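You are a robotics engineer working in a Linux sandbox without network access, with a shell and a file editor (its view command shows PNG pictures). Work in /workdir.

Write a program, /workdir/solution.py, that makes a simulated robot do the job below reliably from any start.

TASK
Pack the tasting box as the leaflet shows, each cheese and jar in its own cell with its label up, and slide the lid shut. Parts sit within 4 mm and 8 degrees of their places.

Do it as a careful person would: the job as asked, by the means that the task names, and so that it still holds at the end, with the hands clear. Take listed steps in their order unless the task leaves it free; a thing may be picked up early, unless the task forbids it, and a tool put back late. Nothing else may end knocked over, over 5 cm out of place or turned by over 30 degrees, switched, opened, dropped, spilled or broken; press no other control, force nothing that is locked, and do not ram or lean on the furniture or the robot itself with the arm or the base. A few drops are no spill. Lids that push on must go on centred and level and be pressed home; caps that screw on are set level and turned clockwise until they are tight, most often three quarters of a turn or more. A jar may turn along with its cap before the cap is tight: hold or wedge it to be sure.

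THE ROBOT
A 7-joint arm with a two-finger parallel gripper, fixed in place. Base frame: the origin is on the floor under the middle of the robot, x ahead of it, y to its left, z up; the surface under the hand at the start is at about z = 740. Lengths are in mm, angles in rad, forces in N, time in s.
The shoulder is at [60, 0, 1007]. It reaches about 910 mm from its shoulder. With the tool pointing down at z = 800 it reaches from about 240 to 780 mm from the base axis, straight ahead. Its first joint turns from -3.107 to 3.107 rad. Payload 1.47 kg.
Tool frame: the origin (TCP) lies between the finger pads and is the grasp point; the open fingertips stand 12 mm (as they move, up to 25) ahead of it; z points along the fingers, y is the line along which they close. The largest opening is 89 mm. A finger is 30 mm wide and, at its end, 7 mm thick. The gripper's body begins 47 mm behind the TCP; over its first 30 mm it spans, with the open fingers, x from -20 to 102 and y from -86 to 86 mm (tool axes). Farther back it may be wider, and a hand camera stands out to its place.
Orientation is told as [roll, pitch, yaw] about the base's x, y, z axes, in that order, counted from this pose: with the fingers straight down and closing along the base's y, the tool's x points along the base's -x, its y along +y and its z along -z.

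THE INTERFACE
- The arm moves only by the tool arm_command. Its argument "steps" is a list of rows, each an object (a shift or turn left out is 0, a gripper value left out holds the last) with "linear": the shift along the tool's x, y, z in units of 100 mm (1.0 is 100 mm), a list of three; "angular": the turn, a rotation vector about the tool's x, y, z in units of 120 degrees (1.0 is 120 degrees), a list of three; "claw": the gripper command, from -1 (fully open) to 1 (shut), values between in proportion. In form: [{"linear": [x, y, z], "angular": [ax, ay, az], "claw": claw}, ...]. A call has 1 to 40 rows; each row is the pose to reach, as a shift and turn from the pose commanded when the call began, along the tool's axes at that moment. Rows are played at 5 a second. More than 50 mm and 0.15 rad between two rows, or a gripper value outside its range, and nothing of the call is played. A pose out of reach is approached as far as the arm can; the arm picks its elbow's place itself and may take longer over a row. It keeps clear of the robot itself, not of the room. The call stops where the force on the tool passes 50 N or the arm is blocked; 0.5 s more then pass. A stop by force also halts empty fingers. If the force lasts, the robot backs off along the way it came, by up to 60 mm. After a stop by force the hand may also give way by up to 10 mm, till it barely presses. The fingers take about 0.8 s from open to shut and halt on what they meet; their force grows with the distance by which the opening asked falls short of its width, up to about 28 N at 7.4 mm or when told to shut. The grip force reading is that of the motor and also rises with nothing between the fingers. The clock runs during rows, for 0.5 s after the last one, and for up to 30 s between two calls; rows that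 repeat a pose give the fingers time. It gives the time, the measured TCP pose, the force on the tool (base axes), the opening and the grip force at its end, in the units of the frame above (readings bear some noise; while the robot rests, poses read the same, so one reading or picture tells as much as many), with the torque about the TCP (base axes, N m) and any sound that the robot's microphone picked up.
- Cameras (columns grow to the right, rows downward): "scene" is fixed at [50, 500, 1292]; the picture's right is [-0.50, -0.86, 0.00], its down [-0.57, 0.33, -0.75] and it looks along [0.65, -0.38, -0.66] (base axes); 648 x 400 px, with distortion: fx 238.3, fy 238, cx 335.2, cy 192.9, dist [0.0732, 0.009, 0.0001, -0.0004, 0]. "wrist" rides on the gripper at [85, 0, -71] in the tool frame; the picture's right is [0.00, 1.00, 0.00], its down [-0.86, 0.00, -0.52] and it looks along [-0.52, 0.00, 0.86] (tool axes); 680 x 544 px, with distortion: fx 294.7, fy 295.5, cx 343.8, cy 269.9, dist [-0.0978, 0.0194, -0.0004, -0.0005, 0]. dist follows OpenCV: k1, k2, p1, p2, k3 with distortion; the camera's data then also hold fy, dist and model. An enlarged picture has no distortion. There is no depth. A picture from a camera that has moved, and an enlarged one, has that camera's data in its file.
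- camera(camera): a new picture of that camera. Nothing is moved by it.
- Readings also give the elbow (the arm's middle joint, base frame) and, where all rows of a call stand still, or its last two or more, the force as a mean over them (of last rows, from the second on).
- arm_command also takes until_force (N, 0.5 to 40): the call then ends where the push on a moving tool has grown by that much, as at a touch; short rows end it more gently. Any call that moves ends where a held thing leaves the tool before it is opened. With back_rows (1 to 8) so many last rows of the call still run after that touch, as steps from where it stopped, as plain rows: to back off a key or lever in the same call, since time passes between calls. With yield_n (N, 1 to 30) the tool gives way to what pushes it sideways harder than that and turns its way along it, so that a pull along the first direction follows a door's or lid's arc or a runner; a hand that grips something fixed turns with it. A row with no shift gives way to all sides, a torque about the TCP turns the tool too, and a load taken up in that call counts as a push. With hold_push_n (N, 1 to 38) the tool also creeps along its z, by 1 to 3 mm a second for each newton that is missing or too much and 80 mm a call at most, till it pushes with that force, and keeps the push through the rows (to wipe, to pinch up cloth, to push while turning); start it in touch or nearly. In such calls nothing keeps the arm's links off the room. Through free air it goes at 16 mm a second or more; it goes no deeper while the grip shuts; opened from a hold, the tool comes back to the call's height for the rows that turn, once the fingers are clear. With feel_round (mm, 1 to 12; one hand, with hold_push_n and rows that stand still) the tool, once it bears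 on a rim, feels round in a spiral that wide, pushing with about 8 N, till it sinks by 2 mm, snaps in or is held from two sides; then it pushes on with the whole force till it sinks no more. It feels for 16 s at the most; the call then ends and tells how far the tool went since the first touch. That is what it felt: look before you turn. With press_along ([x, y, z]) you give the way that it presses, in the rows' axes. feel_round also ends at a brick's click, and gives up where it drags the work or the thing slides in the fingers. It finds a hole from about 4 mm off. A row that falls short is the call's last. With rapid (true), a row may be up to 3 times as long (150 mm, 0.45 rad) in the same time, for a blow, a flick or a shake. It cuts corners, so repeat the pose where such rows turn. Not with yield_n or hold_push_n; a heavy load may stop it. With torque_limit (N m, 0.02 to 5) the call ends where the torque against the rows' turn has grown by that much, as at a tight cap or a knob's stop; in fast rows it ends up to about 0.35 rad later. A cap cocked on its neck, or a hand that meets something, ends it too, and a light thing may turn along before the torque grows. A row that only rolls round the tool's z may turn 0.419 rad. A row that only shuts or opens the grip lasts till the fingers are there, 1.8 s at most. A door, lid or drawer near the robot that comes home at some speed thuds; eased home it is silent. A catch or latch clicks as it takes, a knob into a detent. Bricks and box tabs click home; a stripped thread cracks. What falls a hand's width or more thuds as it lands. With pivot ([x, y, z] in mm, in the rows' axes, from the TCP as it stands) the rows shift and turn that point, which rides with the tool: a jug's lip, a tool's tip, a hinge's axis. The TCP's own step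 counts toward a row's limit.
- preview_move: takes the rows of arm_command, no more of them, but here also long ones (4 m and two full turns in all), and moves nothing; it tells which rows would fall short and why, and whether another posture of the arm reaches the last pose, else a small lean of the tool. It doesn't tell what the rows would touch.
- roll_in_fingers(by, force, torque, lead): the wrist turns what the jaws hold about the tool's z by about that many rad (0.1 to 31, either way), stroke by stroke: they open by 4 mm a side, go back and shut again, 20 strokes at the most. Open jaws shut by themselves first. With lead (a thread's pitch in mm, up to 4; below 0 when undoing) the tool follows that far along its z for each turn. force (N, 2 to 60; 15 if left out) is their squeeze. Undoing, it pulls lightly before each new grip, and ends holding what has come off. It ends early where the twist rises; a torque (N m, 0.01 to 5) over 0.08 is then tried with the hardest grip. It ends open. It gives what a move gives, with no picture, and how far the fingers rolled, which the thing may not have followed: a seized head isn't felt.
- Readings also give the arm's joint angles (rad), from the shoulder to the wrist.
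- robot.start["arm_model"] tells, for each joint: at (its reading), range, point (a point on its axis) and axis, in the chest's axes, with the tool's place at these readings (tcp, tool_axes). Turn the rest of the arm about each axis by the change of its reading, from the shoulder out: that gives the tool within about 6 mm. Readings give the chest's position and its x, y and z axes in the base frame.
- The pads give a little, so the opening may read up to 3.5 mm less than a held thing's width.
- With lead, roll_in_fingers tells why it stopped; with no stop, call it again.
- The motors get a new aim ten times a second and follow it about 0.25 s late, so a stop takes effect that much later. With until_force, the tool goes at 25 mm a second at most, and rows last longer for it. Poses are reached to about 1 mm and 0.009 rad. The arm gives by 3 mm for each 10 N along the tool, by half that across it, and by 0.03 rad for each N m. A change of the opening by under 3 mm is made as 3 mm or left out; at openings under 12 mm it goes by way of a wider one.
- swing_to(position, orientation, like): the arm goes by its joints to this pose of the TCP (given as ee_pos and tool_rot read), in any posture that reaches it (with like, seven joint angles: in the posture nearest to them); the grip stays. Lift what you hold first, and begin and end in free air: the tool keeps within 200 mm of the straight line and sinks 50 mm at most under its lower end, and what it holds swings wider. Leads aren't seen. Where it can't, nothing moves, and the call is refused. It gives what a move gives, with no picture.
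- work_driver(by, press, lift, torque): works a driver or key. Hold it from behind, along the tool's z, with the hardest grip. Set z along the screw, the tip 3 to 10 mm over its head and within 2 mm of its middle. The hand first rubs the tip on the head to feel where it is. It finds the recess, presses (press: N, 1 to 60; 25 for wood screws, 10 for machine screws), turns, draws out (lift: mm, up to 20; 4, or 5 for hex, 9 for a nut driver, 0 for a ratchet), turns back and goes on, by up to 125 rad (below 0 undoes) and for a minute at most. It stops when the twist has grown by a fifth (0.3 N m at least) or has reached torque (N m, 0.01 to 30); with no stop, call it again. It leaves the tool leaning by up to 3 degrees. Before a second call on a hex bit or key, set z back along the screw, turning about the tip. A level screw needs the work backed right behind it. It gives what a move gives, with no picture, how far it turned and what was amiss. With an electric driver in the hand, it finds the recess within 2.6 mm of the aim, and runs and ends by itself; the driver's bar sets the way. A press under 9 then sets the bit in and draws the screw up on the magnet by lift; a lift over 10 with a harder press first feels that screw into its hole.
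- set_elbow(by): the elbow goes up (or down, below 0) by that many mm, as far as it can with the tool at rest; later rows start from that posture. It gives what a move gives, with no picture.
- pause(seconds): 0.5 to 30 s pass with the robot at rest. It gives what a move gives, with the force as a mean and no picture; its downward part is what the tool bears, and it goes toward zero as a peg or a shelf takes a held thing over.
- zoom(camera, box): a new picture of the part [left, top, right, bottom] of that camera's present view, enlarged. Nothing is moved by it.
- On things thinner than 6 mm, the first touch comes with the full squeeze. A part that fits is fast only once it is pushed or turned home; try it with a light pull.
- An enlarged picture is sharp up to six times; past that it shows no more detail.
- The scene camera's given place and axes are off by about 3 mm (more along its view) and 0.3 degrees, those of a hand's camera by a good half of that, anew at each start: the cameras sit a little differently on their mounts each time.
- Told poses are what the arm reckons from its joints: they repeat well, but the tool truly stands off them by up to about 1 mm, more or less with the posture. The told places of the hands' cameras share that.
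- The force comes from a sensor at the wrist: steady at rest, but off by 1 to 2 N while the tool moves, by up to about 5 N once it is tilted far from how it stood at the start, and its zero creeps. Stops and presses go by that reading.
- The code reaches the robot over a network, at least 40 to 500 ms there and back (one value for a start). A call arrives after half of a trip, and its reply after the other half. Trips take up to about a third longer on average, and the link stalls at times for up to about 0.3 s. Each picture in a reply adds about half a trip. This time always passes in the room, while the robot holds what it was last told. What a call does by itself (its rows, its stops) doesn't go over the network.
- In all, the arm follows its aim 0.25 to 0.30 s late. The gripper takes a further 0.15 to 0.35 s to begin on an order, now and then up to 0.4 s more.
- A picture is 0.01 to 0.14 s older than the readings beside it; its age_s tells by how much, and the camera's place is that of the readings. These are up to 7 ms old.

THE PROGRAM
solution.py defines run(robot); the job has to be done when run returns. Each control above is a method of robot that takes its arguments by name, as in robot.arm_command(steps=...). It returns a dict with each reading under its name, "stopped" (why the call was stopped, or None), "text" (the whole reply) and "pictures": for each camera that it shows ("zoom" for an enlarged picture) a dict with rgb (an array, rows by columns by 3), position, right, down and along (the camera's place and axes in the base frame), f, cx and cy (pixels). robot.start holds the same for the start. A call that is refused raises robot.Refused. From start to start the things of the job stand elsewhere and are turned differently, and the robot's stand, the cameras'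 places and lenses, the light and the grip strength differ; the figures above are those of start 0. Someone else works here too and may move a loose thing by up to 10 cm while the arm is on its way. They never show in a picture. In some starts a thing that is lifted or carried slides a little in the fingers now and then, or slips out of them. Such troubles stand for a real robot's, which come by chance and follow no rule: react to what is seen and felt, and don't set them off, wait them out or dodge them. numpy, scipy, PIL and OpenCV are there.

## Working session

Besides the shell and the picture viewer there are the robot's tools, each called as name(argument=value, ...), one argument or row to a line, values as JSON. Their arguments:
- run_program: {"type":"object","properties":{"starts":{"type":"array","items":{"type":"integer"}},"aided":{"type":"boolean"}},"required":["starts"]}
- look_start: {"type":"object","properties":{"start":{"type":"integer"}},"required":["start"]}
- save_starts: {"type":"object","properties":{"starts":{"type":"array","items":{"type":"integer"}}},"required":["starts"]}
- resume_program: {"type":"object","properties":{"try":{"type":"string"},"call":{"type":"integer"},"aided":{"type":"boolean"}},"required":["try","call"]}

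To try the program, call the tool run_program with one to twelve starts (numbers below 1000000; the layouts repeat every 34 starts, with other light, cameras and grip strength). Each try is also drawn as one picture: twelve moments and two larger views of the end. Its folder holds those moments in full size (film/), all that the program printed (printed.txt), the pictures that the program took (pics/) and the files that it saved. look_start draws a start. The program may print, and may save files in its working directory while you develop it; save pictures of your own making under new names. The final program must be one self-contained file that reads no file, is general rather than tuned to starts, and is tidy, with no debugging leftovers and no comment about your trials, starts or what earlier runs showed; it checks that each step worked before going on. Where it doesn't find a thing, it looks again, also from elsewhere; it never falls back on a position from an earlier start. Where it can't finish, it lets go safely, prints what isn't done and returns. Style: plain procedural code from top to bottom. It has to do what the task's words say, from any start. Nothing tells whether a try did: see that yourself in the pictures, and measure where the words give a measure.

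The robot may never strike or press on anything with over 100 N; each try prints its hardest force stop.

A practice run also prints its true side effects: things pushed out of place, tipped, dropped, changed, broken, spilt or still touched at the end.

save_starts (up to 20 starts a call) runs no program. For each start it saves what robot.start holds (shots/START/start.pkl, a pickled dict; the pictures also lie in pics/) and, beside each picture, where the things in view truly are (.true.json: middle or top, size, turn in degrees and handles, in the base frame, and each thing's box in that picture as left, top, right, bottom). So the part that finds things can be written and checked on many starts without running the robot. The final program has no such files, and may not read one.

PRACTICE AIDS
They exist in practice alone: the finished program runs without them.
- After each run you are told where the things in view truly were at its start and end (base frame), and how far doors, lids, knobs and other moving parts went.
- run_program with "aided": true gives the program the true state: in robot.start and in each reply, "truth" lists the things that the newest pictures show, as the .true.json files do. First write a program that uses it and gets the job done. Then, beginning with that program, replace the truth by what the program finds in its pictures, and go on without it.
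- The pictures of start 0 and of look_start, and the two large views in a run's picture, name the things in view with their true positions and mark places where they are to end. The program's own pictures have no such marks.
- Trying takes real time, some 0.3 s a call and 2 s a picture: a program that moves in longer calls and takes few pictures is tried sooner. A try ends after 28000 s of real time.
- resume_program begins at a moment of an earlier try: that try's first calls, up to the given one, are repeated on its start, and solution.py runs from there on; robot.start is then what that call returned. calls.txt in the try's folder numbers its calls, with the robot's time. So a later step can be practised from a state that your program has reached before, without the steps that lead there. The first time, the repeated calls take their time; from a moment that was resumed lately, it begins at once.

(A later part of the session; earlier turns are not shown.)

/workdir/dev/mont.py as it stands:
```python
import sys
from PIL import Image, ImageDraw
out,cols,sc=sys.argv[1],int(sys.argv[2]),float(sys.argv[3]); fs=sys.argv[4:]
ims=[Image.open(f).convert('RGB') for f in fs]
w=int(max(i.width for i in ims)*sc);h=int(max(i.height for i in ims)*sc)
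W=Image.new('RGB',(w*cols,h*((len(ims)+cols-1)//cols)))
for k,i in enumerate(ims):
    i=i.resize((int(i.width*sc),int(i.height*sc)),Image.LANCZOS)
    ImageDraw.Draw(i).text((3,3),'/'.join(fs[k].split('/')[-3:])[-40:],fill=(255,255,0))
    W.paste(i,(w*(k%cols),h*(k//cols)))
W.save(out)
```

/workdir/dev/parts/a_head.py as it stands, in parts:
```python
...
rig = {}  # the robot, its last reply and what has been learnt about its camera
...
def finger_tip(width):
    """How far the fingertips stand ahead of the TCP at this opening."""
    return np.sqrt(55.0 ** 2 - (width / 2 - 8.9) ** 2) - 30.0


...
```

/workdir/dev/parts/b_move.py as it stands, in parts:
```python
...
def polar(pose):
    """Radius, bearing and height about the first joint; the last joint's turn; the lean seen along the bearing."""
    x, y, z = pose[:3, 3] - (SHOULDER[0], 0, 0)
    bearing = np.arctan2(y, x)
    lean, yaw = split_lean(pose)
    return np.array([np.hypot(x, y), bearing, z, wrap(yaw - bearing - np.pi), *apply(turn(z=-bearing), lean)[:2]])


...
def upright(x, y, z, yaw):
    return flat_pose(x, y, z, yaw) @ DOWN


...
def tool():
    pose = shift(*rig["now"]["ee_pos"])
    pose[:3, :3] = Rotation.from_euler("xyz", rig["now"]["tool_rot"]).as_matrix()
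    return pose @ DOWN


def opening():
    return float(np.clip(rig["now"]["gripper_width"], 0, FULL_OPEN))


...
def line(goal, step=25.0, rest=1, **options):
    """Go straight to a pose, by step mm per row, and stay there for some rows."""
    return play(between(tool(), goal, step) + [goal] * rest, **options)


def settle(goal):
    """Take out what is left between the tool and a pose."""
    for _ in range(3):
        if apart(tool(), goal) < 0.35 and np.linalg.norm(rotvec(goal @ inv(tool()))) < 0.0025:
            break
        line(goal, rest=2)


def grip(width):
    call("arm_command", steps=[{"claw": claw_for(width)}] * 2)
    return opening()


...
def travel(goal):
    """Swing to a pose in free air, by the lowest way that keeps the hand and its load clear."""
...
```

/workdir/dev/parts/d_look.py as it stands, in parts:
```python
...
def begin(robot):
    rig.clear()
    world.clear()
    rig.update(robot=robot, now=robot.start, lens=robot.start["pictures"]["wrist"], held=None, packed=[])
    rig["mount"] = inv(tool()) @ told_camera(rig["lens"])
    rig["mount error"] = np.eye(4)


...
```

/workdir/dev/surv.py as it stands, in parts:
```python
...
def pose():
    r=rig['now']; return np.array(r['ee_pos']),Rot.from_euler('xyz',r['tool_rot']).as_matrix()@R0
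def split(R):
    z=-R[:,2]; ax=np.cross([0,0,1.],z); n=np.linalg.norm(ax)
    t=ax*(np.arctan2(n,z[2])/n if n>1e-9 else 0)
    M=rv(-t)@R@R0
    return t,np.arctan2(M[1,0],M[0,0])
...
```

```bash
cd /workdir; cat dev/x2.py; cat runs/009_start29/printed.txt
```

```text
import pickle
def note(t='',pose=None):
    r=rig['now']; print(f"[{r['clock']:.0f}]",t,'' if pose is None else (pose[:3,3].round(1),np.degrees(Rotation.from_matrix(pose[:3,:3]).as_euler('xyz')).round(2)),'|F',r['wrist_force'],r['wrist_torque'],'w',r['gripper_width'],r['finger_force'],(r['stopped'] or '')[:18],[l for l in r['text'].split('\n') if 'sound' in l or 'hear' in l] or '')
def rel(): 
    P=inv(world['box'])@tool()@rig['in hand']; return P
def best(poses): return max(poses,key=lambda P:min(reach_margin(tool_for(P)),60)+min(clearance(apply(tool_for(P),hand_points(opening())),[n for n in world if n!='leaflet']),40))
def run(robot):
    begin(robot)
    line(raised(tool(),1150-tool()[2,3]),40)
    pics=survey()
    for name in ['box','leaflet','lid',*DIVIDERS,*GOODS]:
        pose,q=find(without(pics,list(world)),name,table_middle(pics),750)
        if pose is not None: world[name]=pose
    calibrate()
    for name,x in zip(DIVIDERS,(SLOT_X,-SLOT_X)):
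        take(name)
        seat=inv(world['box'])@best([world['box']@flat_pose(x,0,FLOOR,a) for a in (0,np.pi)])
        travel(tool_for(raised(world['box']@seat,130))); call('pause',seconds=.5); check_box(); measure_in_hand()
        line(tool_for(raised(world['box']@seat,70)@turn(z=.2))); settle(tool_for(raised(world['box']@seat,70)@turn(z=.2)))
        line(tool_for(raised(world['box']@seat,40)@turn(z=.2)),6,until_force=4); note('in',rel())
        line(tool_for(raised(world['box']@seat,36)),5); settle(tool_for(raised(world['box']@seat,36))); note('straight',rel())
        line(tool_for(raised(world['box']@seat,-2)),3,until_force=10); note('down',rel())
        let_go(16); rig['packed'].append(name); check_box()
    plan={'nettle cheese':(1,1),'fig jar':(0,1),'chilli cheese':(-1,1),'old cheese':(1,-1),'mustard jar':(0,-1),'young cheese':(-1,-1)}
    for name,(i,j) in plan.items():
        take(name)
        cheese='cheese' in name
        base=shift(i*CELL_X,j*(CELL_Y-.5*cheese),FLOOR)@turn(x=j*0.1*cheese)
        own=split_lean(inv(rig['in hand']))[1]
        seat=inv(world['box'])@best([world['box']@base@turn(z=a-own+(0 if cheese else np.pi/2)) for a in (0,np.pi)])
        travel(tool_for(raised(world['box']@seat,110))); call('pause',seconds=.5); check_box(); measure_in_hand()
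        G=tool_for(raised(world['box']@seat,64)); line(G); settle(G); note('over',rel())
        drop=7.5 if cheese else 0.5
        line(tool_for(raised(world['box']@seat,drop)),5,until_force=5); note('down',rel())
        w=2*GOODS[name][1]+(3 if cheese else 5)
        let_go(w); rig['packed'].append(name); note('out'); check_box()
    take('lid'); measure_in_hand()
    B=world['box']
    travel(tool_for(B@shift(100+95.5+20,0,120))); call('pause',seconds=.5); measure_in_hand(); check_box(); B=world['box']
    pickle.dump({'rig':{k:v for k,v in rig.items() if k not in('robot','survey')},'world':world},open('state.pkl','wb'))
    def nose(x,y,z,yaw,roll): return tool_for(world['box']@shift(x,y,z)@turn(z=yaw)@turn(x=roll)@shift(95.5))
    G=nose(99.3,-5,RIM+6,.087,.008); line(G); settle(G); note('nose',rel()@shift(-95.5)); measure_in_hand()
    for z in (60,56,55,54,53,52):
        G=nose(99.3,-5,z,.087,.008); line(G,4,rest=3); note(f'z {z}',rel()@shift(-95.5))
    for x,y,a,r in ((99.3,-.5,.087,.008),(96,-.5,.087,.008),(92,-.5,.087,.008),(88,-.5,.06,.004),(82,0,.02,0),(70,0,0,0)):
        line(nose(x,y,52.5,a,r),2,rest=2); note(f'x {x}',rel()@shift(-95.5))
    for x in (40,0,-40,-80,-88,-92,-94):
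        line(nose(x,0,54.5,0,0),5,rest=2,until_force=8); note(f'x {x}',rel()@shift(-95.5))
    let_go(28,150); photo()
[36] spot box q 0.99 moved 1.7 (array([471. , 145.2, 740. ]), array([ -0.  ,  -0.  , -79.35])) |F [-0.3, -0.1, -0.1] [0.01, -0.04, 0.0] w 88.8 0.0  
[36] ends 0.99 0.84  |F [-0.3, -0.1, -0.1] [0.01, -0.04, 0.0] w 88.8 0.0  
[42] spot box q 0.96 moved 1.4 (array([470.3, 144. , 740. ]), array([ -0.  ,   0.  , -79.32])) |F [0.0, -0.2, -0.1] [0.04, 0.0, 0.0] w 88.8 0.0  
[47] spot box q 1.00 moved 1.5 (array([469. , 144.7, 740. ]), array([ -0.  ,   0.  , -79.35])) |F [-0.2, -0.2, -0.2] [0.03, -0.03, 0.0] w 88.8 0.1  
[53] spot box q 0.93 moved 1.6 (array([469.7, 146.1, 740. ]), array([ -0.  ,   0.  , -79.36])) |F [-0.1, -0.3, -0.3] [0.04, -0.02, 0.0] w 88.8 0.0  
[53] calibrated [-0.4539, -0.96, -0.3214, -0.0009, -0.0007, -0.0003, 0.2097, -1.0181, 0.004, 0.0012, 0.0001, 0.0003] rms 0.21  |F [-0.1, -0.3, -0.3] [0.04, -0.02, 0.0] w 88.8 0.0  
[53] take divider 1 polar [ 6.1864e+02  7.6000e-01  7.8657e+02 -8.8000e-01  0.0000e+00 -0.0000e+00]  |F [-0.1, -0.3, -0.3] [0.04, -0.02, 0.0] w 88.8 0.0  
[59] spot divider 1 q 0.99 moved 1.6 (array([530.7, 422.4, 746. ]), array([-0.  , -0.  , 83.25])) |F [-0.1, -0.1, -0.2] [0.01, -0.01, 0.0] w 88.8 0.2  
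[62] spot divider 1 q 0.99 moved 0.2 (array([530.8, 422.5, 746. ]), array([-0.  , -0.  , 83.27])) |F [-0.2, -0.3, -0.2] [0.04, -0.02, 0.0] w 88.8 0.0  
[76] gripped divider 1  |F [-0.1, -0.1, -0.2] [0.02, -0.02, 0.0] w 3.9 25.6  
[79] lifted  |F [-0.2, -0.2, -0.7] [0.02, -0.03, 0.0] w 3.9 25.5  
[84] box q 1.00 moved [ 0.3   0.02 -0.05] 0.01  |F [-0.1, -0.3, -0.5] [0.04, -0.01, 0.0] w 3.9 25.5  
[84] in hand divider 1 q 1.00 shift [-0.49  0.37 -0.03] turn [ 0.02  0.03 -0.36]  |F [-0.1, -0.3, -0.5] [0.04, -0.01, 0.0] w 3.9 25.5  
[92] in (array([30.5,  0. , 44.8]), array([ 1.4000e-01, -3.2000e-01, -1.6806e+02])) |F [-0.5, 0.0, -0.3] [0.0, -0.07, 0.01] w 3.9 26.1  
[98] straight (array([31.3,  0. , 41.1]), array([ 2.0000e-02, -9.0000e-02, -1.7992e+02])) |F [-0.4, -0.1, -0.2] [0.01, -0.06, 0.0] w 3.9 25.1  
[102] down (array([31.1,  0.9,  4.9]), array([-9.0000e-02, -9.0000e-02, -1.7992e+02])) |F [-0.2, -0.4, 3.9] [0.01, -0.03, 0.0] w 3.9 26.0  
[107] box q 1.00 moved [ 0.02  1.33 -0.06] 0.09  |F [-0.4, -0.2, -0.2] [0.02, -0.06, 0.0] w 16.0 0.1  
[107] take divider 2 polar [ 5.7246e+02  6.9000e-01  7.8657e+02 -8.2000e-01 -0.0000e+00  0.0000e+00]  |F [-0.4, -0.2, -0.2] [0.02, -0.06, 0.0] w 16.0 0.1  
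[113] spot divider 2 q 1.00 moved 1.4 (array([524. , 362.9, 746. ]), array([-0.  ,  0.  , 83.25])) |F [-0.4, -0.1, 0.1] [0.02, -0.06, 0.0] w 88.8 0.1  
[116] spot divider 2 q 1.00 moved 0.0 (array([524. , 362.9, 746. ]), array([ 0.  ,  0.  , 83.28])) |F [-0.3, -0.4, -0.2] [0.05, -0.05, 0.0] w 88.8 0.0  
[130] gripped divider 2  |F [-0.3, -0.5, -0.3] [0.07, -0.05, 0.01] w 3.9 25.7  
[133] lifted  |F [0.0, -0.2, -0.3] [0.02, -0.01, 0.01] w 3.9 26.0  
[137] box q 1.00 moved [-0.03 -0.45 -0.03] 0.00  |F [-0.2, -0.2, -0.2] [0.02, -0.03, 0.01] w 3.9 25.7  
[137] in hand divider 2 q 0.98 shift [-0.67  0.22 -0.07] turn [0.   0.01 0.07]  |F [-0.2, -0.2, -0.2] [0.02, -0.03, 0.01] w 3.9 25.7  
[146] in (array([-31. ,  -0.6,  45. ]), array([ 1.0000e-02,  0.0000e+00, -1.6869e+02])) |F [-0.5, -0.4, -0.2] [0.06, -0.07, 0.01] w 3.9 25.4  
[152] straight (array([-30.9,   0.3,  41. ]), array([ -0.22,   0.  , 179.68])) |F [1.6, -0.4, 5.5] [0.06, -0.33, 0.1] w 3.9 25.2  
[154] down (array([-31.6,  -1.5,  21.5]), array([ 2.9000e-01, -5.0000e-02,  1.7979e+02])) |F [-0.4, -0.1, -0.3] [0.02, -0.07, 0.01] w 3.9 25.6 stopped in row 9:  
[158] box q 0.98 moved [-0.79 -2.1  -0.04] -2.76  |F [0.0, -0.3, 0.0] [0.04, 0.0, 0.0] w 16.0 0.1  
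[158] take nettle cheese polar [ 4.7024e+02  1.0600e+00  7.8950e+02 -2.0000e-02 -0.0000e+00 -0.0000e+00]  |F [0.0, -0.3, 0.0] [0.04, 0.0, 0.0] w 16.0 0.1  
[165] spot nettle cheese q 0.81 moved 0.2 (array([288.1, 411.5, 740. ]), array([ 0., -0., -0.])) |F [-0.2, -0.3, 0.0] [0.04, -0.04, 0.01] w 88.8 0.0  
[168] spot nettle cheese q 0.87 moved 0.2 (array([288. , 411.7, 740. ]), array([ 0., -0., -0.])) |F [0.0, -0.2, -0.2] [0.03, 0.0, 0.0] w 88.8 0.1  
[182] gripped nettle cheese  |F [-0.1, -0.2, 0.0] [0.03, -0.02, 0.01] w 44.8 0.0  
[184] missed nettle cheese None  |F [-0.1, -0.4, 0.0] [0.06, -0.02, 0.01] w 66.9 0.1  
[185] take nettle cheese polar [ 4.7058e+02  1.0600e+00  7.8950e+02 -2.0000e-02 -0.0000e+00 -0.0000e+00]  |F [-0.2, -0.3, -0.4] [0.04, -0.04, 0.0] w 66.9 0.0  
[190] spot nettle cheese q 0.00 moved 0.0 (array([288. , 411.7, 740. ]), array([ 0., -0., -0.])) |F [0.1, -0.4, -0.3] [0.06, 0.01, 0.01] w 88.8 0.0  
[190] refind nettle cheese q 0.88 (array([271.2, 488.5, 740. ]), array([ 0., -0., -0.])) |F [0.1, -0.4, -0.3] [0.06, 0.01, 0.01] w 88.8 0.0  
[190] take nettle cheese polar [ 5.3218e+02  1.1600e+00  7.8950e+02 -1.2000e-01 -0.0000e+00 -0.0000e+00]  |F [0.1, -0.4, -0.3] [0.06, 0.01, 0.01] w 88.8 0.0  
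[194] spot nettle cheese q 0.87 moved 0.6 (array([271.3, 487.9, 740. ]), array([-0., -0., -0.])) |F [-0.3, -0.3, -0.4] [0.05, -0.05, 0.01] w 88.8 0.0  
[197] spot nettle cheese q 0.89 moved 0.4 (array([271.1, 488.2, 740. ]), array([ 0., -0., -0.])) |F [-0.1, -0.3, -0.2] [0.04, -0.01, 0.01] w 88.8 0.1  
[210] gripped nettle cheese  |F [0.0, -0.5, -0.2] [0.07, -0.01, 0.01] w 50.4 16.1  
[214] lifted  |F [0.0, -0.2, -1.1] [0.03, -0.01, 0.01] w 50.4 16.2  
[216] box q 0.98 moved [1.33 0.12 0.  ] 0.19  |F [-0.2, -0.3, 0.1] [0.04, -0.03, 0.01] w 44.8 0.2  
[225] over (array([63.1, 32.3, 68.7]), array([ -2.96,  -4.97, 120.22])) |F [-0.2, -0.1, -0.2] [0.02, -0.04, 0.0] w 44.8 0.1  
[228] down (array([62.3, 32.5, 29.6]), array([ -3.12,  -5.14, 120.23])) |F [-0.2, -0.1, 1.2] [0.02, -0.1, 0.0] w 44.8 0.8 stopped in row 11: 
[232] out  |F [-0.2, -0.3, -0.2] [0.05, -0.04, 0.01] w 54.0 0.1  
[232] box q 0.93 moved [-1.69  0.92 -0.01] 0.03  |F [-0.2, -0.3, -0.2] [0.05, -0.04, 0.01] w 54.0 0.1  
[232] take fig jar polar [ 7.0828e+02  8.5000e-01  7.9465e+02 -6.0000e-02 -1.0000e-02 -1.0000e-01]  |F [-0.2, -0.3, -0.2] [0.05, -0.04, 0.01] w 54.0 0.1  
[239] spot fig jar q 0.69 moved 3.8 (array([531.3, 536.2, 740. ]), array([ 0., -0., -0.])) |F [-0.3, -0.4, -0.2] [0.05, -0.06, 0.01] w 88.8 0.1  
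[242] spot fig jar q 0.70 moved 0.5 (array([530.8, 536.1, 740. ]), array([ 0., -0., -0.])) |F [-0.2, -0.2, -0.3] [0.04, -0.05, 0.01] w 88.8 0.0  
[257] gripped fig jar  |F [-0.2, -0.4, 2.3] [0.03, -0.01, 0.01] w 43.1 16.4  
[260] lifted  |F [-0.1, -0.2, -0.9] [0.03, -0.02, 0.01] w 43.1 16.7  
[265] box q 0.99 moved [ 0.37 -0.12 -0.02] -0.02  |F [-0.4, -0.7, -1.2] [0.11, -0.07, 0.01] w 43.1 16.2  
[265] in hand fig jar q 0.97 shift [-3.44 -0.26  1.8 ] turn [0.06 0.08 0.  ]  |F [-0.4, -0.7, -1.2] [0.11, -0.07, 0.01] w 43.1 16.2  
[271] over (array([-0.2, 32.2, 69. ]), array([-0.07,  0.37, 44.68])) |F [-0.2, -0.2, -1.1] [0.03, -0.04, 0.01] w 43.1 16.8  
[275] down (array([-0.8, 32.1,  5.5]), array([3.000e-01, 1.000e-02, 4.519e+01])) |F [-0.3, -0.2, -1.1] [0.04, -0.05, 0.01] w 43.1 16.4  
[279] out  |F [-0.3, -0.2, -0.3] [0.03, -0.07, 0.0] w 49.6 0.1  
[279] box q 0.99 moved [-0.21 -0.09 -0.01] 0.01  |F [-0.3, -0.2, -0.3] [0.03, -0.07, 0.0] w 49.6 0.1  
[279] take chilli cheese polar [ 5.6902e+02  9.3000e-01  7.8950e+02  1.2000e-01 -0.0000e+00 -0.0000e+00]  |F [-0.3, -0.2, -0.3] [0.03, -0.07, 0.0] w 49.6 0.1  
[285] spot chilli cheese q 0.93 moved 1.2 (array([399.7, 457.7, 740. ]), array([ 0., -0.,  0.])) |F [-0.4, -0.3, 0.2] [0.05, -0.06, 0.01] w 88.5 0.0  
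[289] spot chilli cheese q 0.94 moved 0.3 (array([399.8, 458. , 740. ]), array([ 0., -0.,  0.])) |F [-0.3, -0.3, 0.0] [0.04, -0.06, 0.01] w 88.5 0.0  
[303] gripped chilli cheese  |F [-0.7, -0.7, 2.4] [0.05, -0.09, 0.0] w 47.3 7.8  
[306] lifted  |F [-0.5, -0.2, -0.8] [0.03, -0.08, 0.0] w 47.3 7.5  
[310] box q 0.95 moved [0.41 0.25 0.  ] -0.00  |F [-0.6, 0.1, -0.7] [-0.02, -0.1, 0.0] w 47.3 7.5  
[310] in hand chilli cheese q 0.88 shift [-0.77  0.26 -0.71] turn [-0.38  0.14  0.04]  |F [-0.6, 0.1, -0.7] [-0.02, -0.1, 0.0] w 47.3 7.5  
[316] over (array([-62.4,  31.8,  68.9]), array([ -2.83,  -5.26, 119.9 ])) |F [-0.5, 0.1, -0.8] [-0.01, -0.08, 0.0] w 47.3 7.6  
[319] down (array([-62.8,  32.4,  28.7]), array([ -2.89,  -5.36, 119.9 ])) |F [-0.5, 0.1, 0.0] [-0.03, -0.13, 0.0] w 47.3 7.7 stopped in row 11: 
[324] out  |F [-0.6, 0.2, -0.1] [-0.02, -0.11, 0.0] w 54.0 0.0  
[324] box q 0.92 moved [-0.64  0.66  0.01] -0.11  |F [-0.6, 0.2, -0.1] [-0.02, -0.11, 0.0] w 54.0 0.0  
[324] take old cheese polar [ 4.3161e+02  8.2000e-01  7.8950e+02 -4.0000e-02 -0.0000e+00  0.0000e+00]  |F [-0.6, 0.2, -0.1] [-0.02, -0.11, 0.0] w 54.0 0.0  
[330] spot old cheese q 0.56 moved 0.9 (array([353.3, 316.2, 740. ]), array([-0.,  0.,  0.])) |F [-0.4, 0.1, 0.1] [-0.01, -0.08, 0.01] w 88.8 0.1  
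[333] spot old cheese q 0.49 moved 0.3 (array([353.4, 316.5, 740. ]), array([-0.,  0., -0.])) |F [-0.6, -0.1, 0.0] [0.01, -0.11, 0.01] w 88.8 0.1  
[333] refind old cheese q 0.61 (array([353.3, 316.9, 740. ]), array([ 0., -0., -0.])) |F [-0.6, -0.1, 0.0] [0.01, -0.11, 0.01] w 88.8 0.1  
[333] take old cheese polar [ 4.318e+02  8.200e-01  7.895e+02 -4.000e-02 -0.000e+00 -0.000e+00]  |F [-0.6, -0.1, 0.0] [0.01, -0.11, 0.01] w 88.8 0.1  
[337] spot old cheese q 0.57 moved 0.9 (array([352.9, 316.1, 740. ]), array([ 0., -0., -0.])) |F [-0.5, 0.0, 0.2] [0.01, -0.08, 0.01] w 88.8 0.1  
[340] spot old cheese q 0.53 moved 0.8 (array([353.6, 316.4, 740. ]), array([ 0., -0., -0.])) |F [-0.7, 0.3, 0.3] [-0.04, -0.11, 0.01] w 88.8 0.1  
[355] gripped old cheese  |F [-0.7, 0.3, 1.0] [0.03, -0.08, 0.0] w 50.4 16.1  
[358] lifted  |F [-0.5, -0.2, -0.4] [0.03, -0.08, 0.01] w 50.4 16.1  
[365] box q 0.97 moved [ 0.24  0.09 -0.  ] 0.02  |F [-0.8, -0.1, -0.5] [0.02, -0.13, 0.01] w 50.4 16.3  
[365] in hand old cheese q 0.63 shift [-0.09  0.16 -0.75] turn [-0.12 -0.14  0.  ]  |F [-0.8, -0.1, -0.5] [0.02, -0.13, 0.01] w 50.4 16.3  
[371] over (array([ 63.1, -31.1,  68.8]), array([  3.68,   3.93, 135.46])) |F [-0.3, -0.2, -0.5] [0.04, -0.06, 0.01] w 50.4 16.2  
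[374] down (array([ 61.8, -30.2,  28.9]), array([  4.25,   3.93, 135.56])) |F [0.1, -0.3, 1.5] [0.02, -0.01, 0.01] w 50.4 16.1 stopped in row 11: 
[378] out  |F [-0.7, -0.1, 0.1] [0.01, -0.11, 0.01] w 53.5 0.0  
[378] box q 0.96 moved [ 0.25 -2.84  0.01] -0.81  |F [-0.7, -0.1, 0.1] [0.01, -0.11, 0.01] w 53.5 0.0  
[378] take mustard jar polar [ 6.5416e+02  9.8000e-01  7.9429e+02  7.0000e-02 -0.0000e+00  0.0000e+00]  |F [-0.7, -0.1, 0.1] [0.01, -0.11, 0.01] w 53.5 0.0  
[385] spot mustard jar q 0.59 moved 1.5 (array([423.8, 544.9, 740. ]), array([-0., -0.,  0.])) |F [-0.4, -0.2, 0.3] [0.03, -0.07, 0.01] w 88.5 0.0  
[389] spot mustard jar q 0.56 moved 0.2 (array([423.7, 545. , 740. ]), array([0., 0., 0.])) |F [-0.5, -0.4, 0.3] [0.07, -0.08, 0.01] w 88.5 0.2  
[402] gripped mustard jar  |F [-0.6, 0.0, 0.4] [0.0, -0.09, 0.01] w 43.1 18.8  
[405] lifted  |F [-0.7, -0.2, -0.7] [0.03, -0.11, 0.01] w 43.1 18.8  
[411] box q 0.98 moved [-0.04  0.11 -0.02] 0.01  |F [-0.7, -0.1, -0.9] [0.02, -0.12, 0.01] w 43.1 18.7  
[411] in hand mustard jar q 0.00 shift [0. 0. 0.] turn [ 0.  0. -0.]  |F [-0.7, -0.1, -0.9] [0.02, -0.12, 0.01] w 43.1 18.7  
[417] over (array([ -0. , -32. ,  68.9]), array([3.300e-01, 1.000e-02, 2.997e+01])) |F [-0.9, 0.1, -0.9] [-0.02, -0.15, 0.01] w 43.1 18.2  
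[421] down (array([ -0.3, -31.5,   5.4]), array([-0.22, -0.14, 30.49])) |F [-0.5, -0.1, -0.8] [0.03, -0.1, 0.02] w 43.1 18.8  
[425] out  |F [-0.8, -0.1, 0.0] [0.01, -0.13, 0.01] w 50.4 0.0  
[425] box q 0.94 moved [ 0.13  0.41 -0.04] 0.00  |F [-0.8, -0.1, 0.0] [0.01, -0.13, 0.01] w 50.4 0.0  
[425] take young cheese polar [ 2.9703e+02  6.5000e-01  7.8950e+02 -1.3000e-01  0.0000e+00 -0.0000e+00]  |F [-0.8, -0.1, 0.0] [0.01, -0.13, 0.01] w 50.4 0.0  
[430] spot young cheese q 0.63 moved 1.1 (array([297.2, 180.6, 740. ]), array([ 0., -0.,  0.])) |F [-0.5, -0.2, 0.1] [0.04, -0.08, 0.02] w 88.8 0.2  
[434] spot young cheese q 0.61 moved 1.0 (array([298.1, 181.1, 740. ]), array([ 0., -0.,  0.])) |F [-0.7, -0.1, 0.1] [0.01, -0.12, 0.01] w 88.8 0.0  
[448] gripped young cheese  |F [-0.7, 0.0, 0.3] [0.01, -0.12, 0.01] w 49.3 13.7  
[451] lifted  |F [-0.5, -0.2, -0.7] [0.02, -0.09, 0.01] w 49.3 14.0  
[456] box q 0.95 moved [-0.02 -0.53  0.01] 0.02  |F [-0.8, -0.1, -0.6] [0.01, -0.13, 0.02] w 49.3 14.1  
[456] in hand young cheese q 0.93 shift [-0.37 -0.04 -1.04] turn [0.11 0.04 0.  ]  |F [-0.8, -0.1, -0.6] [0.01, -0.13, 0.02] w 49.3 14.1  
[462] over (array([-63.2, -31.7,  69.6]), array([  5.05,   2.63, 149.71])) |F [-0.4, -0.3, -0.7] [0.04, -0.06, 0.01] w 49.3 13.9  
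[465] down (array([-62.5, -29.9,  29.9]), array([  5.04,   3.09, 149.71])) |F [-0.2, 0.1, 0.8] [0.02, -0.1, 0.0] w 49.3 14.4 stopped in row 11: 
[469] out  |F [-0.8, -0.1, 0.1] [0.02, -0.13, 0.01] w 54.0 0.0  
[469] box q 0.97 moved [ 0.01 -0.52  0.01] 0.02  |F [-0.8, -0.1, 0.1] [0.02, -0.13, 0.01] w 54.0 0.0  
[469] take lid polar [ 4.6094e+02 -2.8000e-01  7.8364e+02 -1.5300e+00 -7.0000e-02 -1.6000e-01]  |F [-0.8, -0.1, 0.1] [0.02, -0.13, 0.01] w 54.0 0.0  
[481] spot lid q 0.89 moved 11.1 (array([ 421.9, -107.9,  748.8]), array([ -7.58,  -0.21, -16.08])) |F [-0.9, 0.1, -0.2] [-0.01, -0.13, 0.02] w 88.8 0.1  
[485] spot lid q 0.86 moved 0.3 (array([ 421.7, -107.9,  748.6]), array([ -7.59,  -0.23, -16.1 ])) |F [-0.9, -0.2, 0.1] [0.03, -0.13, 0.03] w 88.8 0.1  
[499] gripped lid  |F [-0.8, -0.3, 0.1] [0.05, -0.15, 0.02] w 16.0 28.3  
[502] lifted  |F [-0.7, 0.1, -0.6] [-0.02, -0.16, 0.03] w 16.0 27.9  
[502] in hand lid q 0.93 shift [ 0.94 -0.05 -4.37] turn [-1.9  -1.04 -0.32]  |F [-0.7, 0.1, -0.6] [-0.02, -0.16, 0.03] w 16.0 27.9  
[507] in hand lid q 0.81 shift [-1.13  0.02 -0.29] turn [-0.99  0.1   0.03]  |F [-1.0, 0.0, -0.4] [-0.05, -0.16, 0.01] w 16.0 28.3  
[507] box q 1.00 moved [-0.39  1.14 -0.  ] 0.15  |F [-1.0, 0.0, -0.4] [-0.05, -0.16, 0.01] w 16.0 28.3  
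[514] nose (array([99.3, -3.5, 71.7]), array([0.4 , 0.  , 4.77])) |F [-0.9, 0.0, -0.3] [-0.04, -0.15, 0.01] w 16.0 27.6  
[514] in hand lid q 0.75 shift [ 1.79  1.17 -1.44] turn [-0.36  0.68  1.11]  |F [-0.9, 0.0, -0.3] [-0.04, -0.15, 0.01] w 16.0 27.6  
[516] z 60 (array([98.7, -6.7, 60.5]), array([0.27, 0.28, 5.35])) |F [-1.8, -0.6, -0.4] [-0.07, -0.18, 0.11] w 16.0 28.3  
[518] z 56 (array([99.9, -3.3, 56.2]), array([ 0.44, -0.12,  4.52])) |F [-0.3, -1.5, 0.0] [-0.03, -0.2, -0.12] w 16.0 28.0  
[519] z 55 (array([99.1, -7.6, 54.1]), array([ 0.43, -0.24,  5.54])) |F [-1.1, -0.2, -0.5] [-0.02, -0.18, 0.02] w 16.0 27.9  
[521] z 54 (array([98.7, -4.4, 54.6]), array([0.44, 0.33, 4.95])) |F [-1.0, -0.1, -0.4] [-0.04, -0.17, 0.01] w 16.0 27.6  
[522] z 53 (array([99.9, -4.9, 52.2]), array([ 0.43, -0.35,  4.91])) |F [-1.1, 0.0, -0.3] [-0.05, -0.18, 0.01] w 16.0 27.5  
[524] z 52 (array([99.5, -4.9, 52.5]), array([0.44, 0.28, 4.95])) |F [-0.9, -0.1, -0.3] [-0.03, -0.16, 0.01] w 16.0 28.1  
[526] x 99.3 (array([98.8, -0.1, 53.3]), array([0.44, 0.28, 4.95])) |F [-0.9, -0.2, -0.4] [-0.03, -0.15, 0.01] w 16.0 28.0  
[527] x 96 (array([97. ,  0.2, 51.5]), array([ 0.84, -0.24,  4.63])) |F [-0.6, -1.7, -0.4] [-0.05, -0.2, -0.13] w 16.0 27.6  
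[529] x 92 (array([91.3, -0.8, 52.3]), array([ 0.03, -0.23,  5.14])) |F [-0.8, -0.4, -0.4] [-0.01, -0.16, -0.01] w 16.0 28.4  
[531] x 88 (array([88.3, -1.3, 52.7]), array([0.15, 0.11, 3.56])) |F [-0.5, -1.8, -0.4] [-0.05, -0.16, -0.1] w 16.0 28.1  
[533] x 82 (array([82.2, -0.6, 51.8]), array([ 0.03, -0.12,  1.43])) |F [-0.7, -1.5, -0.2] [-0.01, -0.17, 0.05] w 16.0 27.9  
[535] x 70 (array([69.8, -0.1, 53.3]), array([0.04, 0.05, 0.18])) |F [-0.5, -1.4, 0.0] [0.02, -0.14, 0.03] w 16.0 27.7  
[538] x 40 (array([39.7,  1.7, 54.7]), array([ 0.04,  0.22, -0.44])) |F [-0.9, -0.5, -0.4] [-0.02, -0.15, 0.04] w 16.0 28.0  
[540] x 0 (array([ 0.4,  0.2, 54.1]), array([ 0.04, -0.06, -0.17])) |F [-0.4, -2.5, -0.3] [-0.02, -0.2, -0.02] w 16.0 27.8  
[543] x -40 (array([-39.8,  -0.8,  54.7]), array([ 0.04, -0.06,  0.23])) |F [-0.1, -1.4, -0.2] [-0.01, -0.15, -0.04] w 16.0 28.0  
[546] x -80 (array([-80.2,  -1.1,  53.9]), array([ 0.04, -0.06,  0.23])) |F [-1.2, -2.8, 0.5] [0.07, -0.16, 0.06] w 16.0 27.7  
[548] x -88 (array([-88.2,   0.5,  54.5]), array([ 0.03, -0.12, -0.06])) |F [-1.0, -0.6, -0.6] [-0.04, -0.14, 0.08] w 16.0 27.7  
[549] x -92 (array([-92.3,   0.4,  54.3]), array([ 0.03, -0.12, -0.18])) |F [-1.0, -1.3, 0.0] [0.0, -0.19, 0.04] w 16.0 27.7  
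[550] x -94 (array([-93. ,   0.5,  54.8]), array([-0.08,  0.28, -0.16])) |F [-0.8, -2.2, -1.0] [-0.25, -0.15, 0.03] w 16.0 28.0  
```

```bash
cd /workdir; ls runs/009_start29 runs/009_start29/pics runs/009_start29/film; grep -n "" runs/009_start29/calls.txt | sed -n 1,5p
```

```text
runs/009_start29:
calls.txt
film
film.png
pics
printed.txt
solution.py
state.pkl

runs/009_start29/film:
00_0s.png
01_41s.png
02_64s.png
03_89s.png
04_115s.png
05_146s.png
06_192s.png
07_241s.png
08_300s.png
09_371s.png
10_456s.png
11_556s.png

runs/009_start29/pics:
000_scene.json
000_scene.png
000_wrist.json
000_wrist.png
006_wrist.json
006_wrist.png
010_wrist.json
010_wrist.png
015_zoom.json
015_zoom.png
019_zoom.json
019_zoom.png
023_zoom.json
023_zoom.png
027_zoom.json
027_zoom.png
031_zoom.json
031_zoom.png
034_zoom.json
034_zoom.png
052_zoom.json
052_zoom.png
053_zoom.json
053_zoom.png
070_zoom.json
070_zoom.png
075_zoom.json
075_zoom.png
079_zoom.json
079_zoom.png
095_zoom.json
095_zoom.png
097_zoom.json
097_zoom.png
113_zoom.json
113_zoom.png
118_zoom.json
118_zoom.png
121_zoom.json
121_zoom.png
138_zoom.json
138_zoom.png
139_wrist.json
139_wrist.png
143_zoom.json
143_zoom.png
146_zoom.json
146_zoom.png
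162_zoom.json
162_zoom.png
172_zoom.json
172_zoom.png
176_zoom.json
176_zoom.png
180_zoom.json
180_zoom.png
195_zoom.json
195_zoom.png
196_zoom.json
196_zoom.png
206_zoom.json
206_zoom.png
211_zoom.json
211_zoom.png
214_zoom.json
214_zoom.png
229_zoom.json
229_zoom.png
230_zoom.json
230_zoom.png
240_zoom.json
240_zoom.png
244_zoom.json
244_zoom.png
248_zoom.json
248_zoom.png
249_wrist.json
249_wrist.png
252_zoom.json
252_zoom.png
255_zoom.json
255_zoom.png
271_zoom.json
271_zoom.png
272_zoom.json
272_zoom.png
282_zoom.json
282_zoom.png
286_zoom.json
286_zoom.png
289_zoom.json
289_zoom.png
304_zoom.json
304_zoom.png
305_zoom.json
305_zoom.png
315_zoom.json
315_zoom.png
319_zoom.json
319_zoom.png
323_zoom.json
323_zoom.png
337_zoom.json
337_zoom.png
339_zoom.json
339_zoom.png
348_zoom.json
348_zoom.png
354_zoom.json
354_zoom.png
357_zoom.json
357_zoom.png
369_zoom.json
369_zoom.png
373_zoom.json
373_zoom.png
374_zoom.json
374_zoom.png
379_zoom.json
379_zoom.png
403_wrist.json
403_wrist.png
1:1 1.7 s arm_command
2:2 6.0 s arm_command
3:3 7.3 s arm_command
4:4 8.6 s pause
5:5 8.8 s camera
```

```bash
cd /workdir; P=runs/009_start29/pics; python3 dev/mont.py dev/m.png 4 0.7 $P/113_zoom.png $P/121_zoom.png $P/138_zoom.png $P/172_zoom.png $P/214_zoom.png $P/230_zoom.png $P/240_zoom.png $P/272_zoom.png $P/282_zoom.png $P/357_zoom.png $P/373_zoom.png $P/379_zoom.png
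```

```text
(no output)
```

View /workdir/dev/m.png

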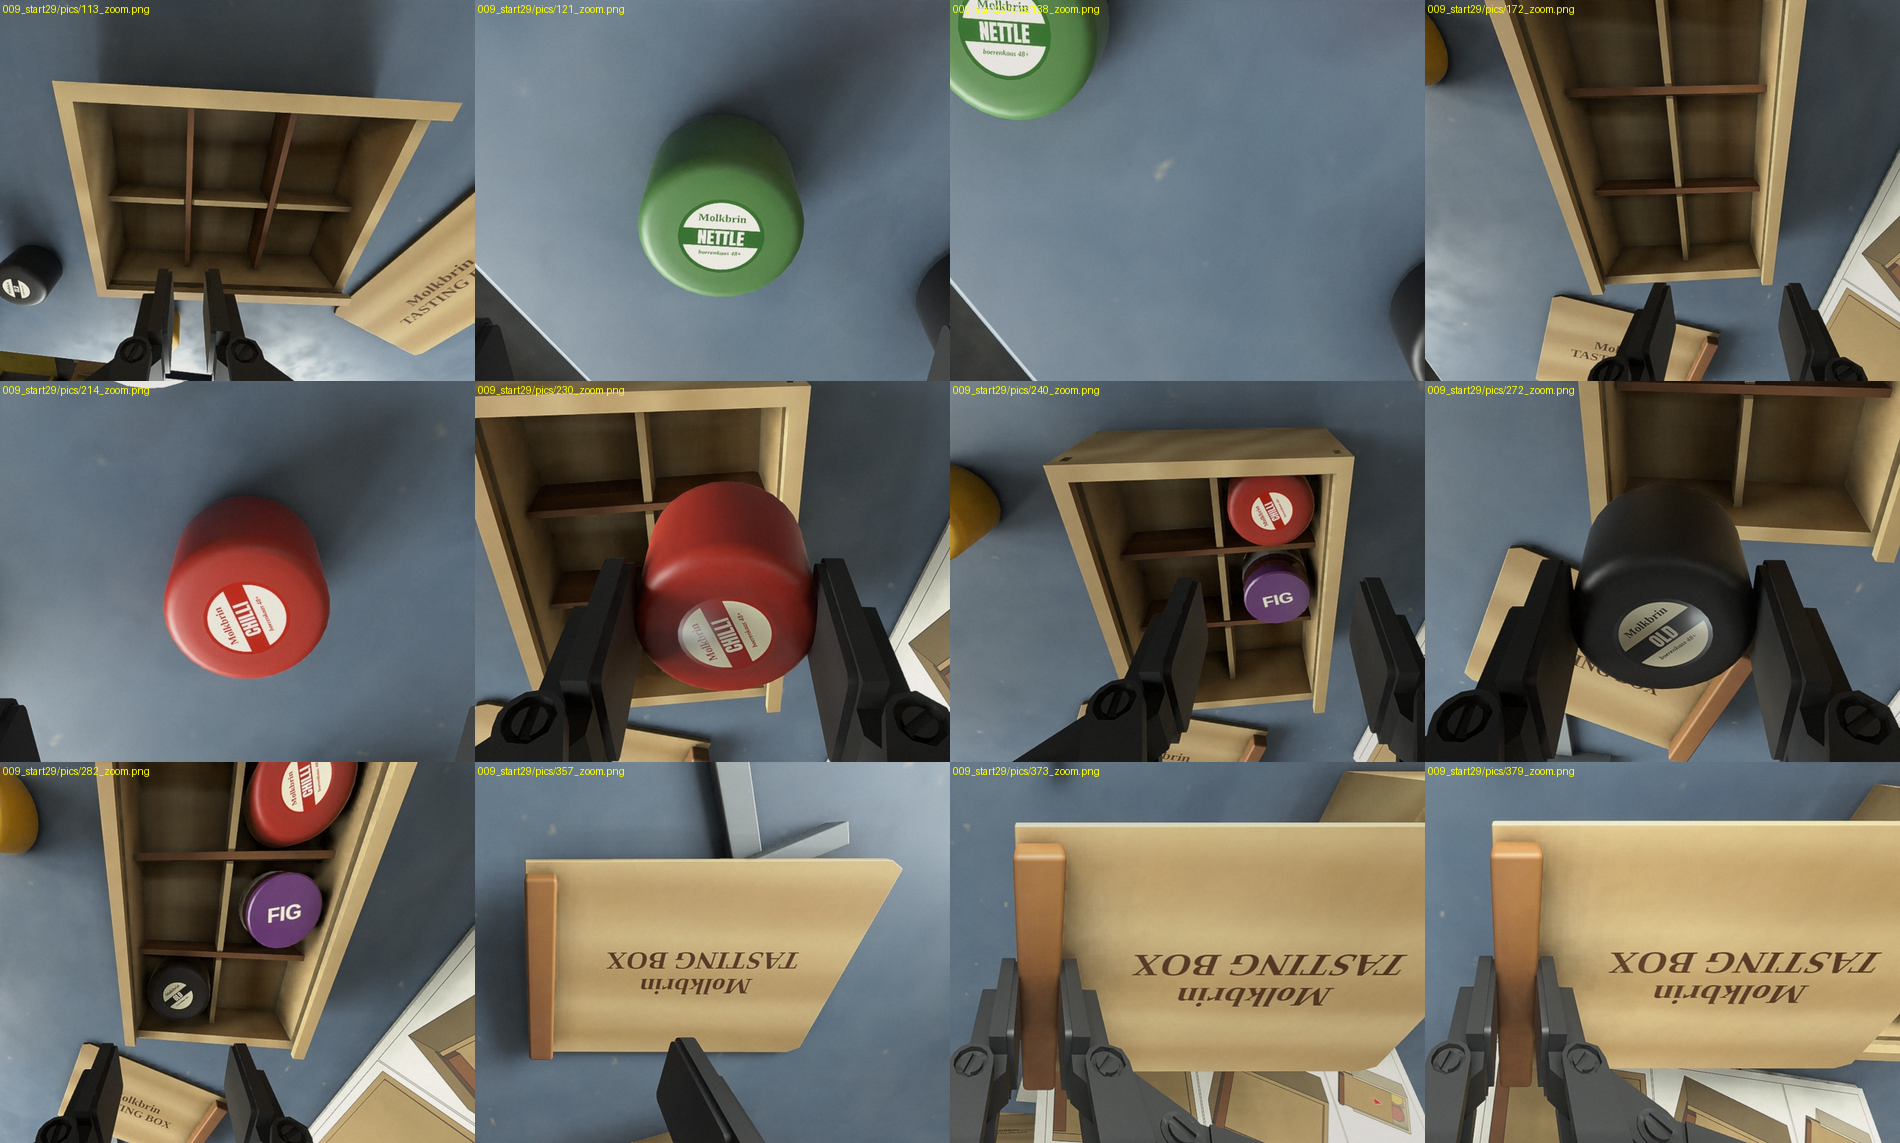

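```bash
cd /workdir; python3 -c "
import json
d=json.load(open('shots/29/pics/000_scene.true.json'))
for t in (d if isinstance(d,list) else d['things']): print(t)
" | cut -c1-330; sed -n '366,382p' runs/009_start29/calls.txt; cat dev/build.py dev/off.py
```

```text
{'name': 'open tasting box', 'centre': [470.0, 145.0, 773.0], 'size': [200.0, 140.0, 66.0], 'yaw': -79.0, 'tilt': 0, 'foot_top_z': [740.0, 806.0], 'box': [95, 133, 223, 241]}
{'name': 'cross divider', 'centre': [531.0, 422.0, 761.0], 'size': [4.0, 122.0, 30.0], 'yaw': -97.0, 'tilt': 0, 'foot_top_z': [746.0, 776.0], 'box': [153, 291, 224, 329]}
{'name': 'cross divider', 'centre': [524.0, 363.0, 761.0], 'size': [4.0, 122.0, 30.0], 'yaw': -97.0, 'tilt': 0, 'foot_top_z': [746.0, 776.0], 'box': [146, 266, 216, 299]}
{'name': 'baby chilli cheese', 'centre': [399.0, 457.0, 760.0], 'size': [51.0, 51.0, 40.0], 'yaw': 82.0, 'tilt': 0, 'foot_top_z': [740.0, 780.0], 'box': [242, 271, 271, 298]}
{'name': 'mini fig jam jar', 'centre': [531.0, 536.0, 762.0], 'size': [45.0, 45.0, 44.0], 'yaw': 56.0, 'tilt': 0, 'foot_top_z': [740.0, 784.0], 'box': [193, 344, 229, 385]}
{'name': 'baby nettle cheese', 'centre': [288.0, 412.0, 760.0], 'size': [51.0, 51.0, 40.0], 'yaw': -34.0, 'tilt': 0, 'foot_top_z': [740.0, 780.0], 'box': [278, 227, 302, 249]}
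{'name': 'baby young cheese', 'centre': [297.0, 181.0, 760.0], 'size': [51.0, 51.0, 40.0], 'yaw': 104.0, 'tilt': 0, 'foot_top_z': [740.0, 780.0], 'box': [229, 154, 255, 177]}
{'name': 'mini mustard jar', 'centre': [423.0, 544.0, 762.0], 'size': [45.0, 45.0, 44.0], 'yaw': -111.0, 'tilt': 0, 'foot_top_z': [740.0, 784.0], 'box': [250, 313, 278, 346]}
{'name': 'baby old cheese', 'centre': [353.0, 316.0, 760.0], 'size': [51.0, 51.0, 40.0], 'yaw': -1.0, 'tilt': 0, 'foot_top_z': [740.0, 780.0], 'box': [233, 208, 260, 231]}
{'name': 'sliding box lid', 'centre': [422.0, -107.0, 758.0], 'size': [191.0, 130.0, 19.0], 'yaw': -16.0, 'tilt': 8, 'foot_top_z': [740.0, 777.0], 'box': [96, 73, 195, 140]}
import sys,glob
s=''.join(open(f).read() for f in sorted(glob.glob('/workdir/dev/parts/*.py')))
for f in sys.argv[1:]: s+='\n\n'+open(f).read()
open('/workdir/solution.py','w').write(s); compile(s,'s','exec')
import pickle,sys,time,glob
exec(''.join(open(f).read() for f in sorted(glob.glob('/workdir/dev/parts/*.py'))))
from PIL import Image
def init(start):
    rig.clear(); world.clear()
    T=shift(*start['ee_pos']); T[:3,:3]=Rotation.from_euler('xyz',start['tool_rot']).as_matrix(); T=T@DOWN
    rig['mount']=inv(T)@told_camera(start['pictures']['wrist']); rig['mount error']=np.eye(4)
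def draw(pic,items,sc=1):
    im=cv2.resize(pic['rgb'].clip(0,255).astype('u1'),None,fx=sc,fy=sc); im[cv2.resize(pic['seen'],None,fx=sc,fy=sc)==0]//=2
    for name,pose in items:
        pts,_,_=edge_samples(SHAPES[name],apply(inv(pose),eye(pic)[:3,3]))
        for u,v in project(pic,apply(pose,pts)): cv2.circle(im,(int((u+.5)*sc),int((v+.5)*sc)),0,(255,0,255),-1)
    return im
TN={'box':'open tasting box','lid':'sliding box lid','leaflet':'leaflet','divider 1':'cross divider','divider 2':'cross divider'}
def truth_err(truth,name,pose):
    c=[t for t in truth if t['name']==TN.get(name) or (name in GOODS and name.split()[0] in t['name'])]
    if not c or pose is None: return None
    if name=='leaflet':
        P=pose@inv(SHEET); t=c[0]; return apply(inv(P),t['centre']).round(0), round(np.degrees(wrap(yaw_of(P)-np.radians(t['yaw']))),1)
    h=SHAPES[name]['hull']; m=apply(pose,[0,0,h[5]/2]); t=min(c,key=lambda t:np.linalg.norm(m-t['centre']))
    dy=np.degrees(wrap(yaw_of(pose)-np.radians(t['yaw'])))
    if name in DIVIDERS: dy=(dy+90)%180-90
    if name in GOODS: dy=0
    return (m-t['centre']).round(1),round(float(dy),1),round(float(np.degrees(tilt_of(pose))-t['tilt']),1)
```

```bash
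cd /workdir; tail -42 runs/009_start29/calls.txt | tr '\n' ';'
```

```text
318 489.5 s arm_command;319 490.8 s arm_command;320 493.0 s arm_command;321 494.4 s arm_command;322 495.7 s arm_command;323 497.1 s arm_command;324 498.8 s arm_command;325 500.0 s arm_command;326 501.7 s arm_command;327 501.9 s zoom;328 506.1 s arm_command;329 507.3 s pause;330 507.5 s zoom;331 507.9 s zoom;332 509.6 s arm_command;333 510.9 s arm_command;334 512.3 s arm_command;335 513.7 s arm_command;336 513.9 s zoom;337 516.2 s arm_command;338 517.7 s arm_command;339 519.3 s arm_command;340 520.8 s arm_command;341 522.3 s arm_command;342 523.9 s arm_command;343 525.6 s arm_command;344 527.2 s arm_command;345 528.9 s arm_command;346 530.6 s arm_command;347 532.8 s arm_command;348 535.3 s arm_command;349 537.6 s arm_command;350 540.4 s arm_command;351 543.4 s arm_command;352 546.3 s arm_command;353 547.9 s arm_command;354 549.2 s arm_command;355 550.5 s arm_command;356 552.1 s arm_command;357 553.4 s arm_command;358 555.3 s arm_command;359 555.5 s camera;
```

```bash
cd /workdir; python3 - <<'E'
import json,numpy as np
from PIL import Image
d=json.load(open('runs/009_start29/pics/121_zoom.json')); print(d)
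im=np.array(Image.open('runs/009_start29/pics/121_zoom.png').convert('RGB')).astype(float).sum(2)
for v in (400,450,500,535):
    u=np.argmax(im[v,:200]); 
    r=np.array(d['right'])*(u-d['cx'])/d['f']+np.array(d['down'])*(v-d['cy'])/d['f']+np.array(d['along'])
    p=np.array(d['position']); print(u,v,p+r*(740-p[2])/r[2])
E
```

```text
{'position': [330.7, 485.3, 916.0], 'right': [0.8641, -0.5034, -0.0016], 'down': [-0.4306, -0.7407, 0.5157], 'along': [-0.2608, -0.4449, -0.8567], 'f': 768.9, 'cx': 347.5, 'cy': 322.7, 'age_s': 0.021}
22 400 [184.08963446 418.27290651 740.        ]
71 450 [183.91054058 397.04108686 740.        ]
121 500 [183.98387879 373.72781354 740.        ]
155 535 [183.76182157 356.27041741 740.        ]
```

```bash
cd /workdir; cat > dev/note.py <<'E'
import pickle
def note(t='',pose=None):
    r=rig['now']; print(f"[{r['clock']:.0f}]",t,'' if pose is None else (pose[:3,3].round(1).tolist(),np.degrees(Rotation.from_matrix(pose[:3,:3]).as_euler('xyz')).round(2).tolist()),'|F',*r['wrist_force'],'T',*r['wrist_torque'],'w',r['gripper_width'],r['finger_force'],(r['stopped'] or '')[:60],[l for l in r['text'].split('\n') if 'sound' in l or 'hear' in l] or '')
E
cat > dev/x3.py <<'E'
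def run(robot):
    begin(robot)
    travel(upright(130,400,850,np.pi/2+np.pi)); grip(50); w=opening(); print(w,finger_tip(w),polar(tool()))
    P=lambda x,d: upright(x,400,740-d+finger_tip(w),np.pi*1.5)
    line(P(200,-10)); settle(P(200,-10)); line(P(200,5),1,until_force=3); note('top',tool()); print('tip',tool()[2,3]-740)
    line(P(200,-10)); line(P(130,-10))
    for d in (2,4,6,8,10,13,16,20,25,30,36):
        line(P(132,d)); line(P(134,d),1); s=line(P(158,d),1,until_force=3); t=tool()
        print(f"depth {740-t[2,3]+finger_tip(w):.1f} thick {184-t[0,3]-w/2:.1f}",rig['now']['wrist_force'],opening(),bool(s)); line(P(132,d))
    line(P(132,-40))
E
python3 dev/build.py dev/note.py dev/x3.py
```

```text
(no output)
```

run_program(
  starts=[29],
)

```text
start 29: the program ran to its end; ended at 100 s after 54 calls; force stops 0; side effects: none; picture: runs/010_start29/film.png
truly, at the start (base frame, mm): open tasting box middle [470.0, 145.0, 773.0], turned -79.0 degrees; cross divider middle [531.0, 422.0, 761.0], turned -97.0 degrees; cross divider middle [524.0, 363.0, 761.0], turned -97.0 degrees; baby chilli cheese middle [399.0, 457.0, 760.0], turned 82.0 degrees; mini fig jam jar middle [531.0, 536.0, 762.0], turned 56.0 degrees; baby nettle cheese middle [288.0, 412.0, 760.0], turned -34.0 degrees; baby young cheese middle [297.0, 181.0, 760.0], turned 104.0 degrees; mini mustard jar middle [423.0, 544.0, 762.0], turned -111.0 degrees; baby old cheese middle [353.0, 316.0, 760.0], turned -1.0 degrees; sliding box lid middle [422.0, -107.0, 758.0], turned -16.0 degrees
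truly, at the end (base frame, mm): open tasting box middle [470.0, 145.0, 773.0], turned -79.0 degrees; cross divider middle [531.0, 422.0, 761.0], turned -97.0 degrees; cross divider middle [524.0, 363.0, 761.0], turned -97.0 degrees; baby chilli cheese middle [399.0, 457.0, 760.0], turned 82.0 degrees; mini fig jam jar middle [531.0, 536.0, 762.0], turned 56.0 degrees; baby nettle cheese middle [288.0, 412.0, 760.0], turned -34.0 degrees; baby young cheese middle [297.0, 181.0, 760.0], turned 104.0 degrees; mini mustard jar middle [423.0, 544.0, 762.0], turned -111.0 degrees; baby old cheese middle [353.0, 316.0, 760.0], turned -1.0 degrees; sliding box lid middle [422.0, -107.0, 758.0], turned -16.0 degrees; divider block middle [527.0, 392.0, 748.0], turned -97.0 degrees
50.1 22.575445789836152 [ 4.05963077e+02  1.39775084e+00  8.50200000e+02  1.71841815e-01
 -5.12991977e-04  2.95581448e-03]
[14] top ([199.9, 400.2, 762.5], [179.77, 0.0, 89.99]) |F 0.0 0.0 0.1 T 0.0 0.0 0.01 w 50.1 0.0 stopped in row 12: the force on the tool changed by as much  
tip 22.5
depth 1.8 thick 0.0 [-0.9, -1.1, 2.0] 50.4 False
depth 4.9 thick 7.6 [-2.1, 0.2, -0.1] 50.1 True
depth 6.2 thick 9.4 [-1.8, -0.7, 0.5] 50.1 True
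depth 7.2 thick 6.1 [-2.3, -0.2, 0.6] 50.1 True
depth 9.9 thick 17.6 [-1.7, 0.0, -0.2] 49.6 True
depth 12.5 thick 17.9 [-1.5, 0.1, -0.3] 49.6 True
depth 16.0 thick 18.0 [-1.3, -0.3, -0.5] 49.6 True
depth 19.8 thick 17.6 [-1.5, 0.0, -0.5] 49.6 True
depth 24.9 thick 17.9 [-1.5, 0.1, -0.2] 49.6 True
depth 29.9 thick 17.9 [-1.5, 0.5, -0.1] 49.6 True
depth 35.9 thick 17.9 [-1.4, 0.1, -0.5] 49.6 True
```

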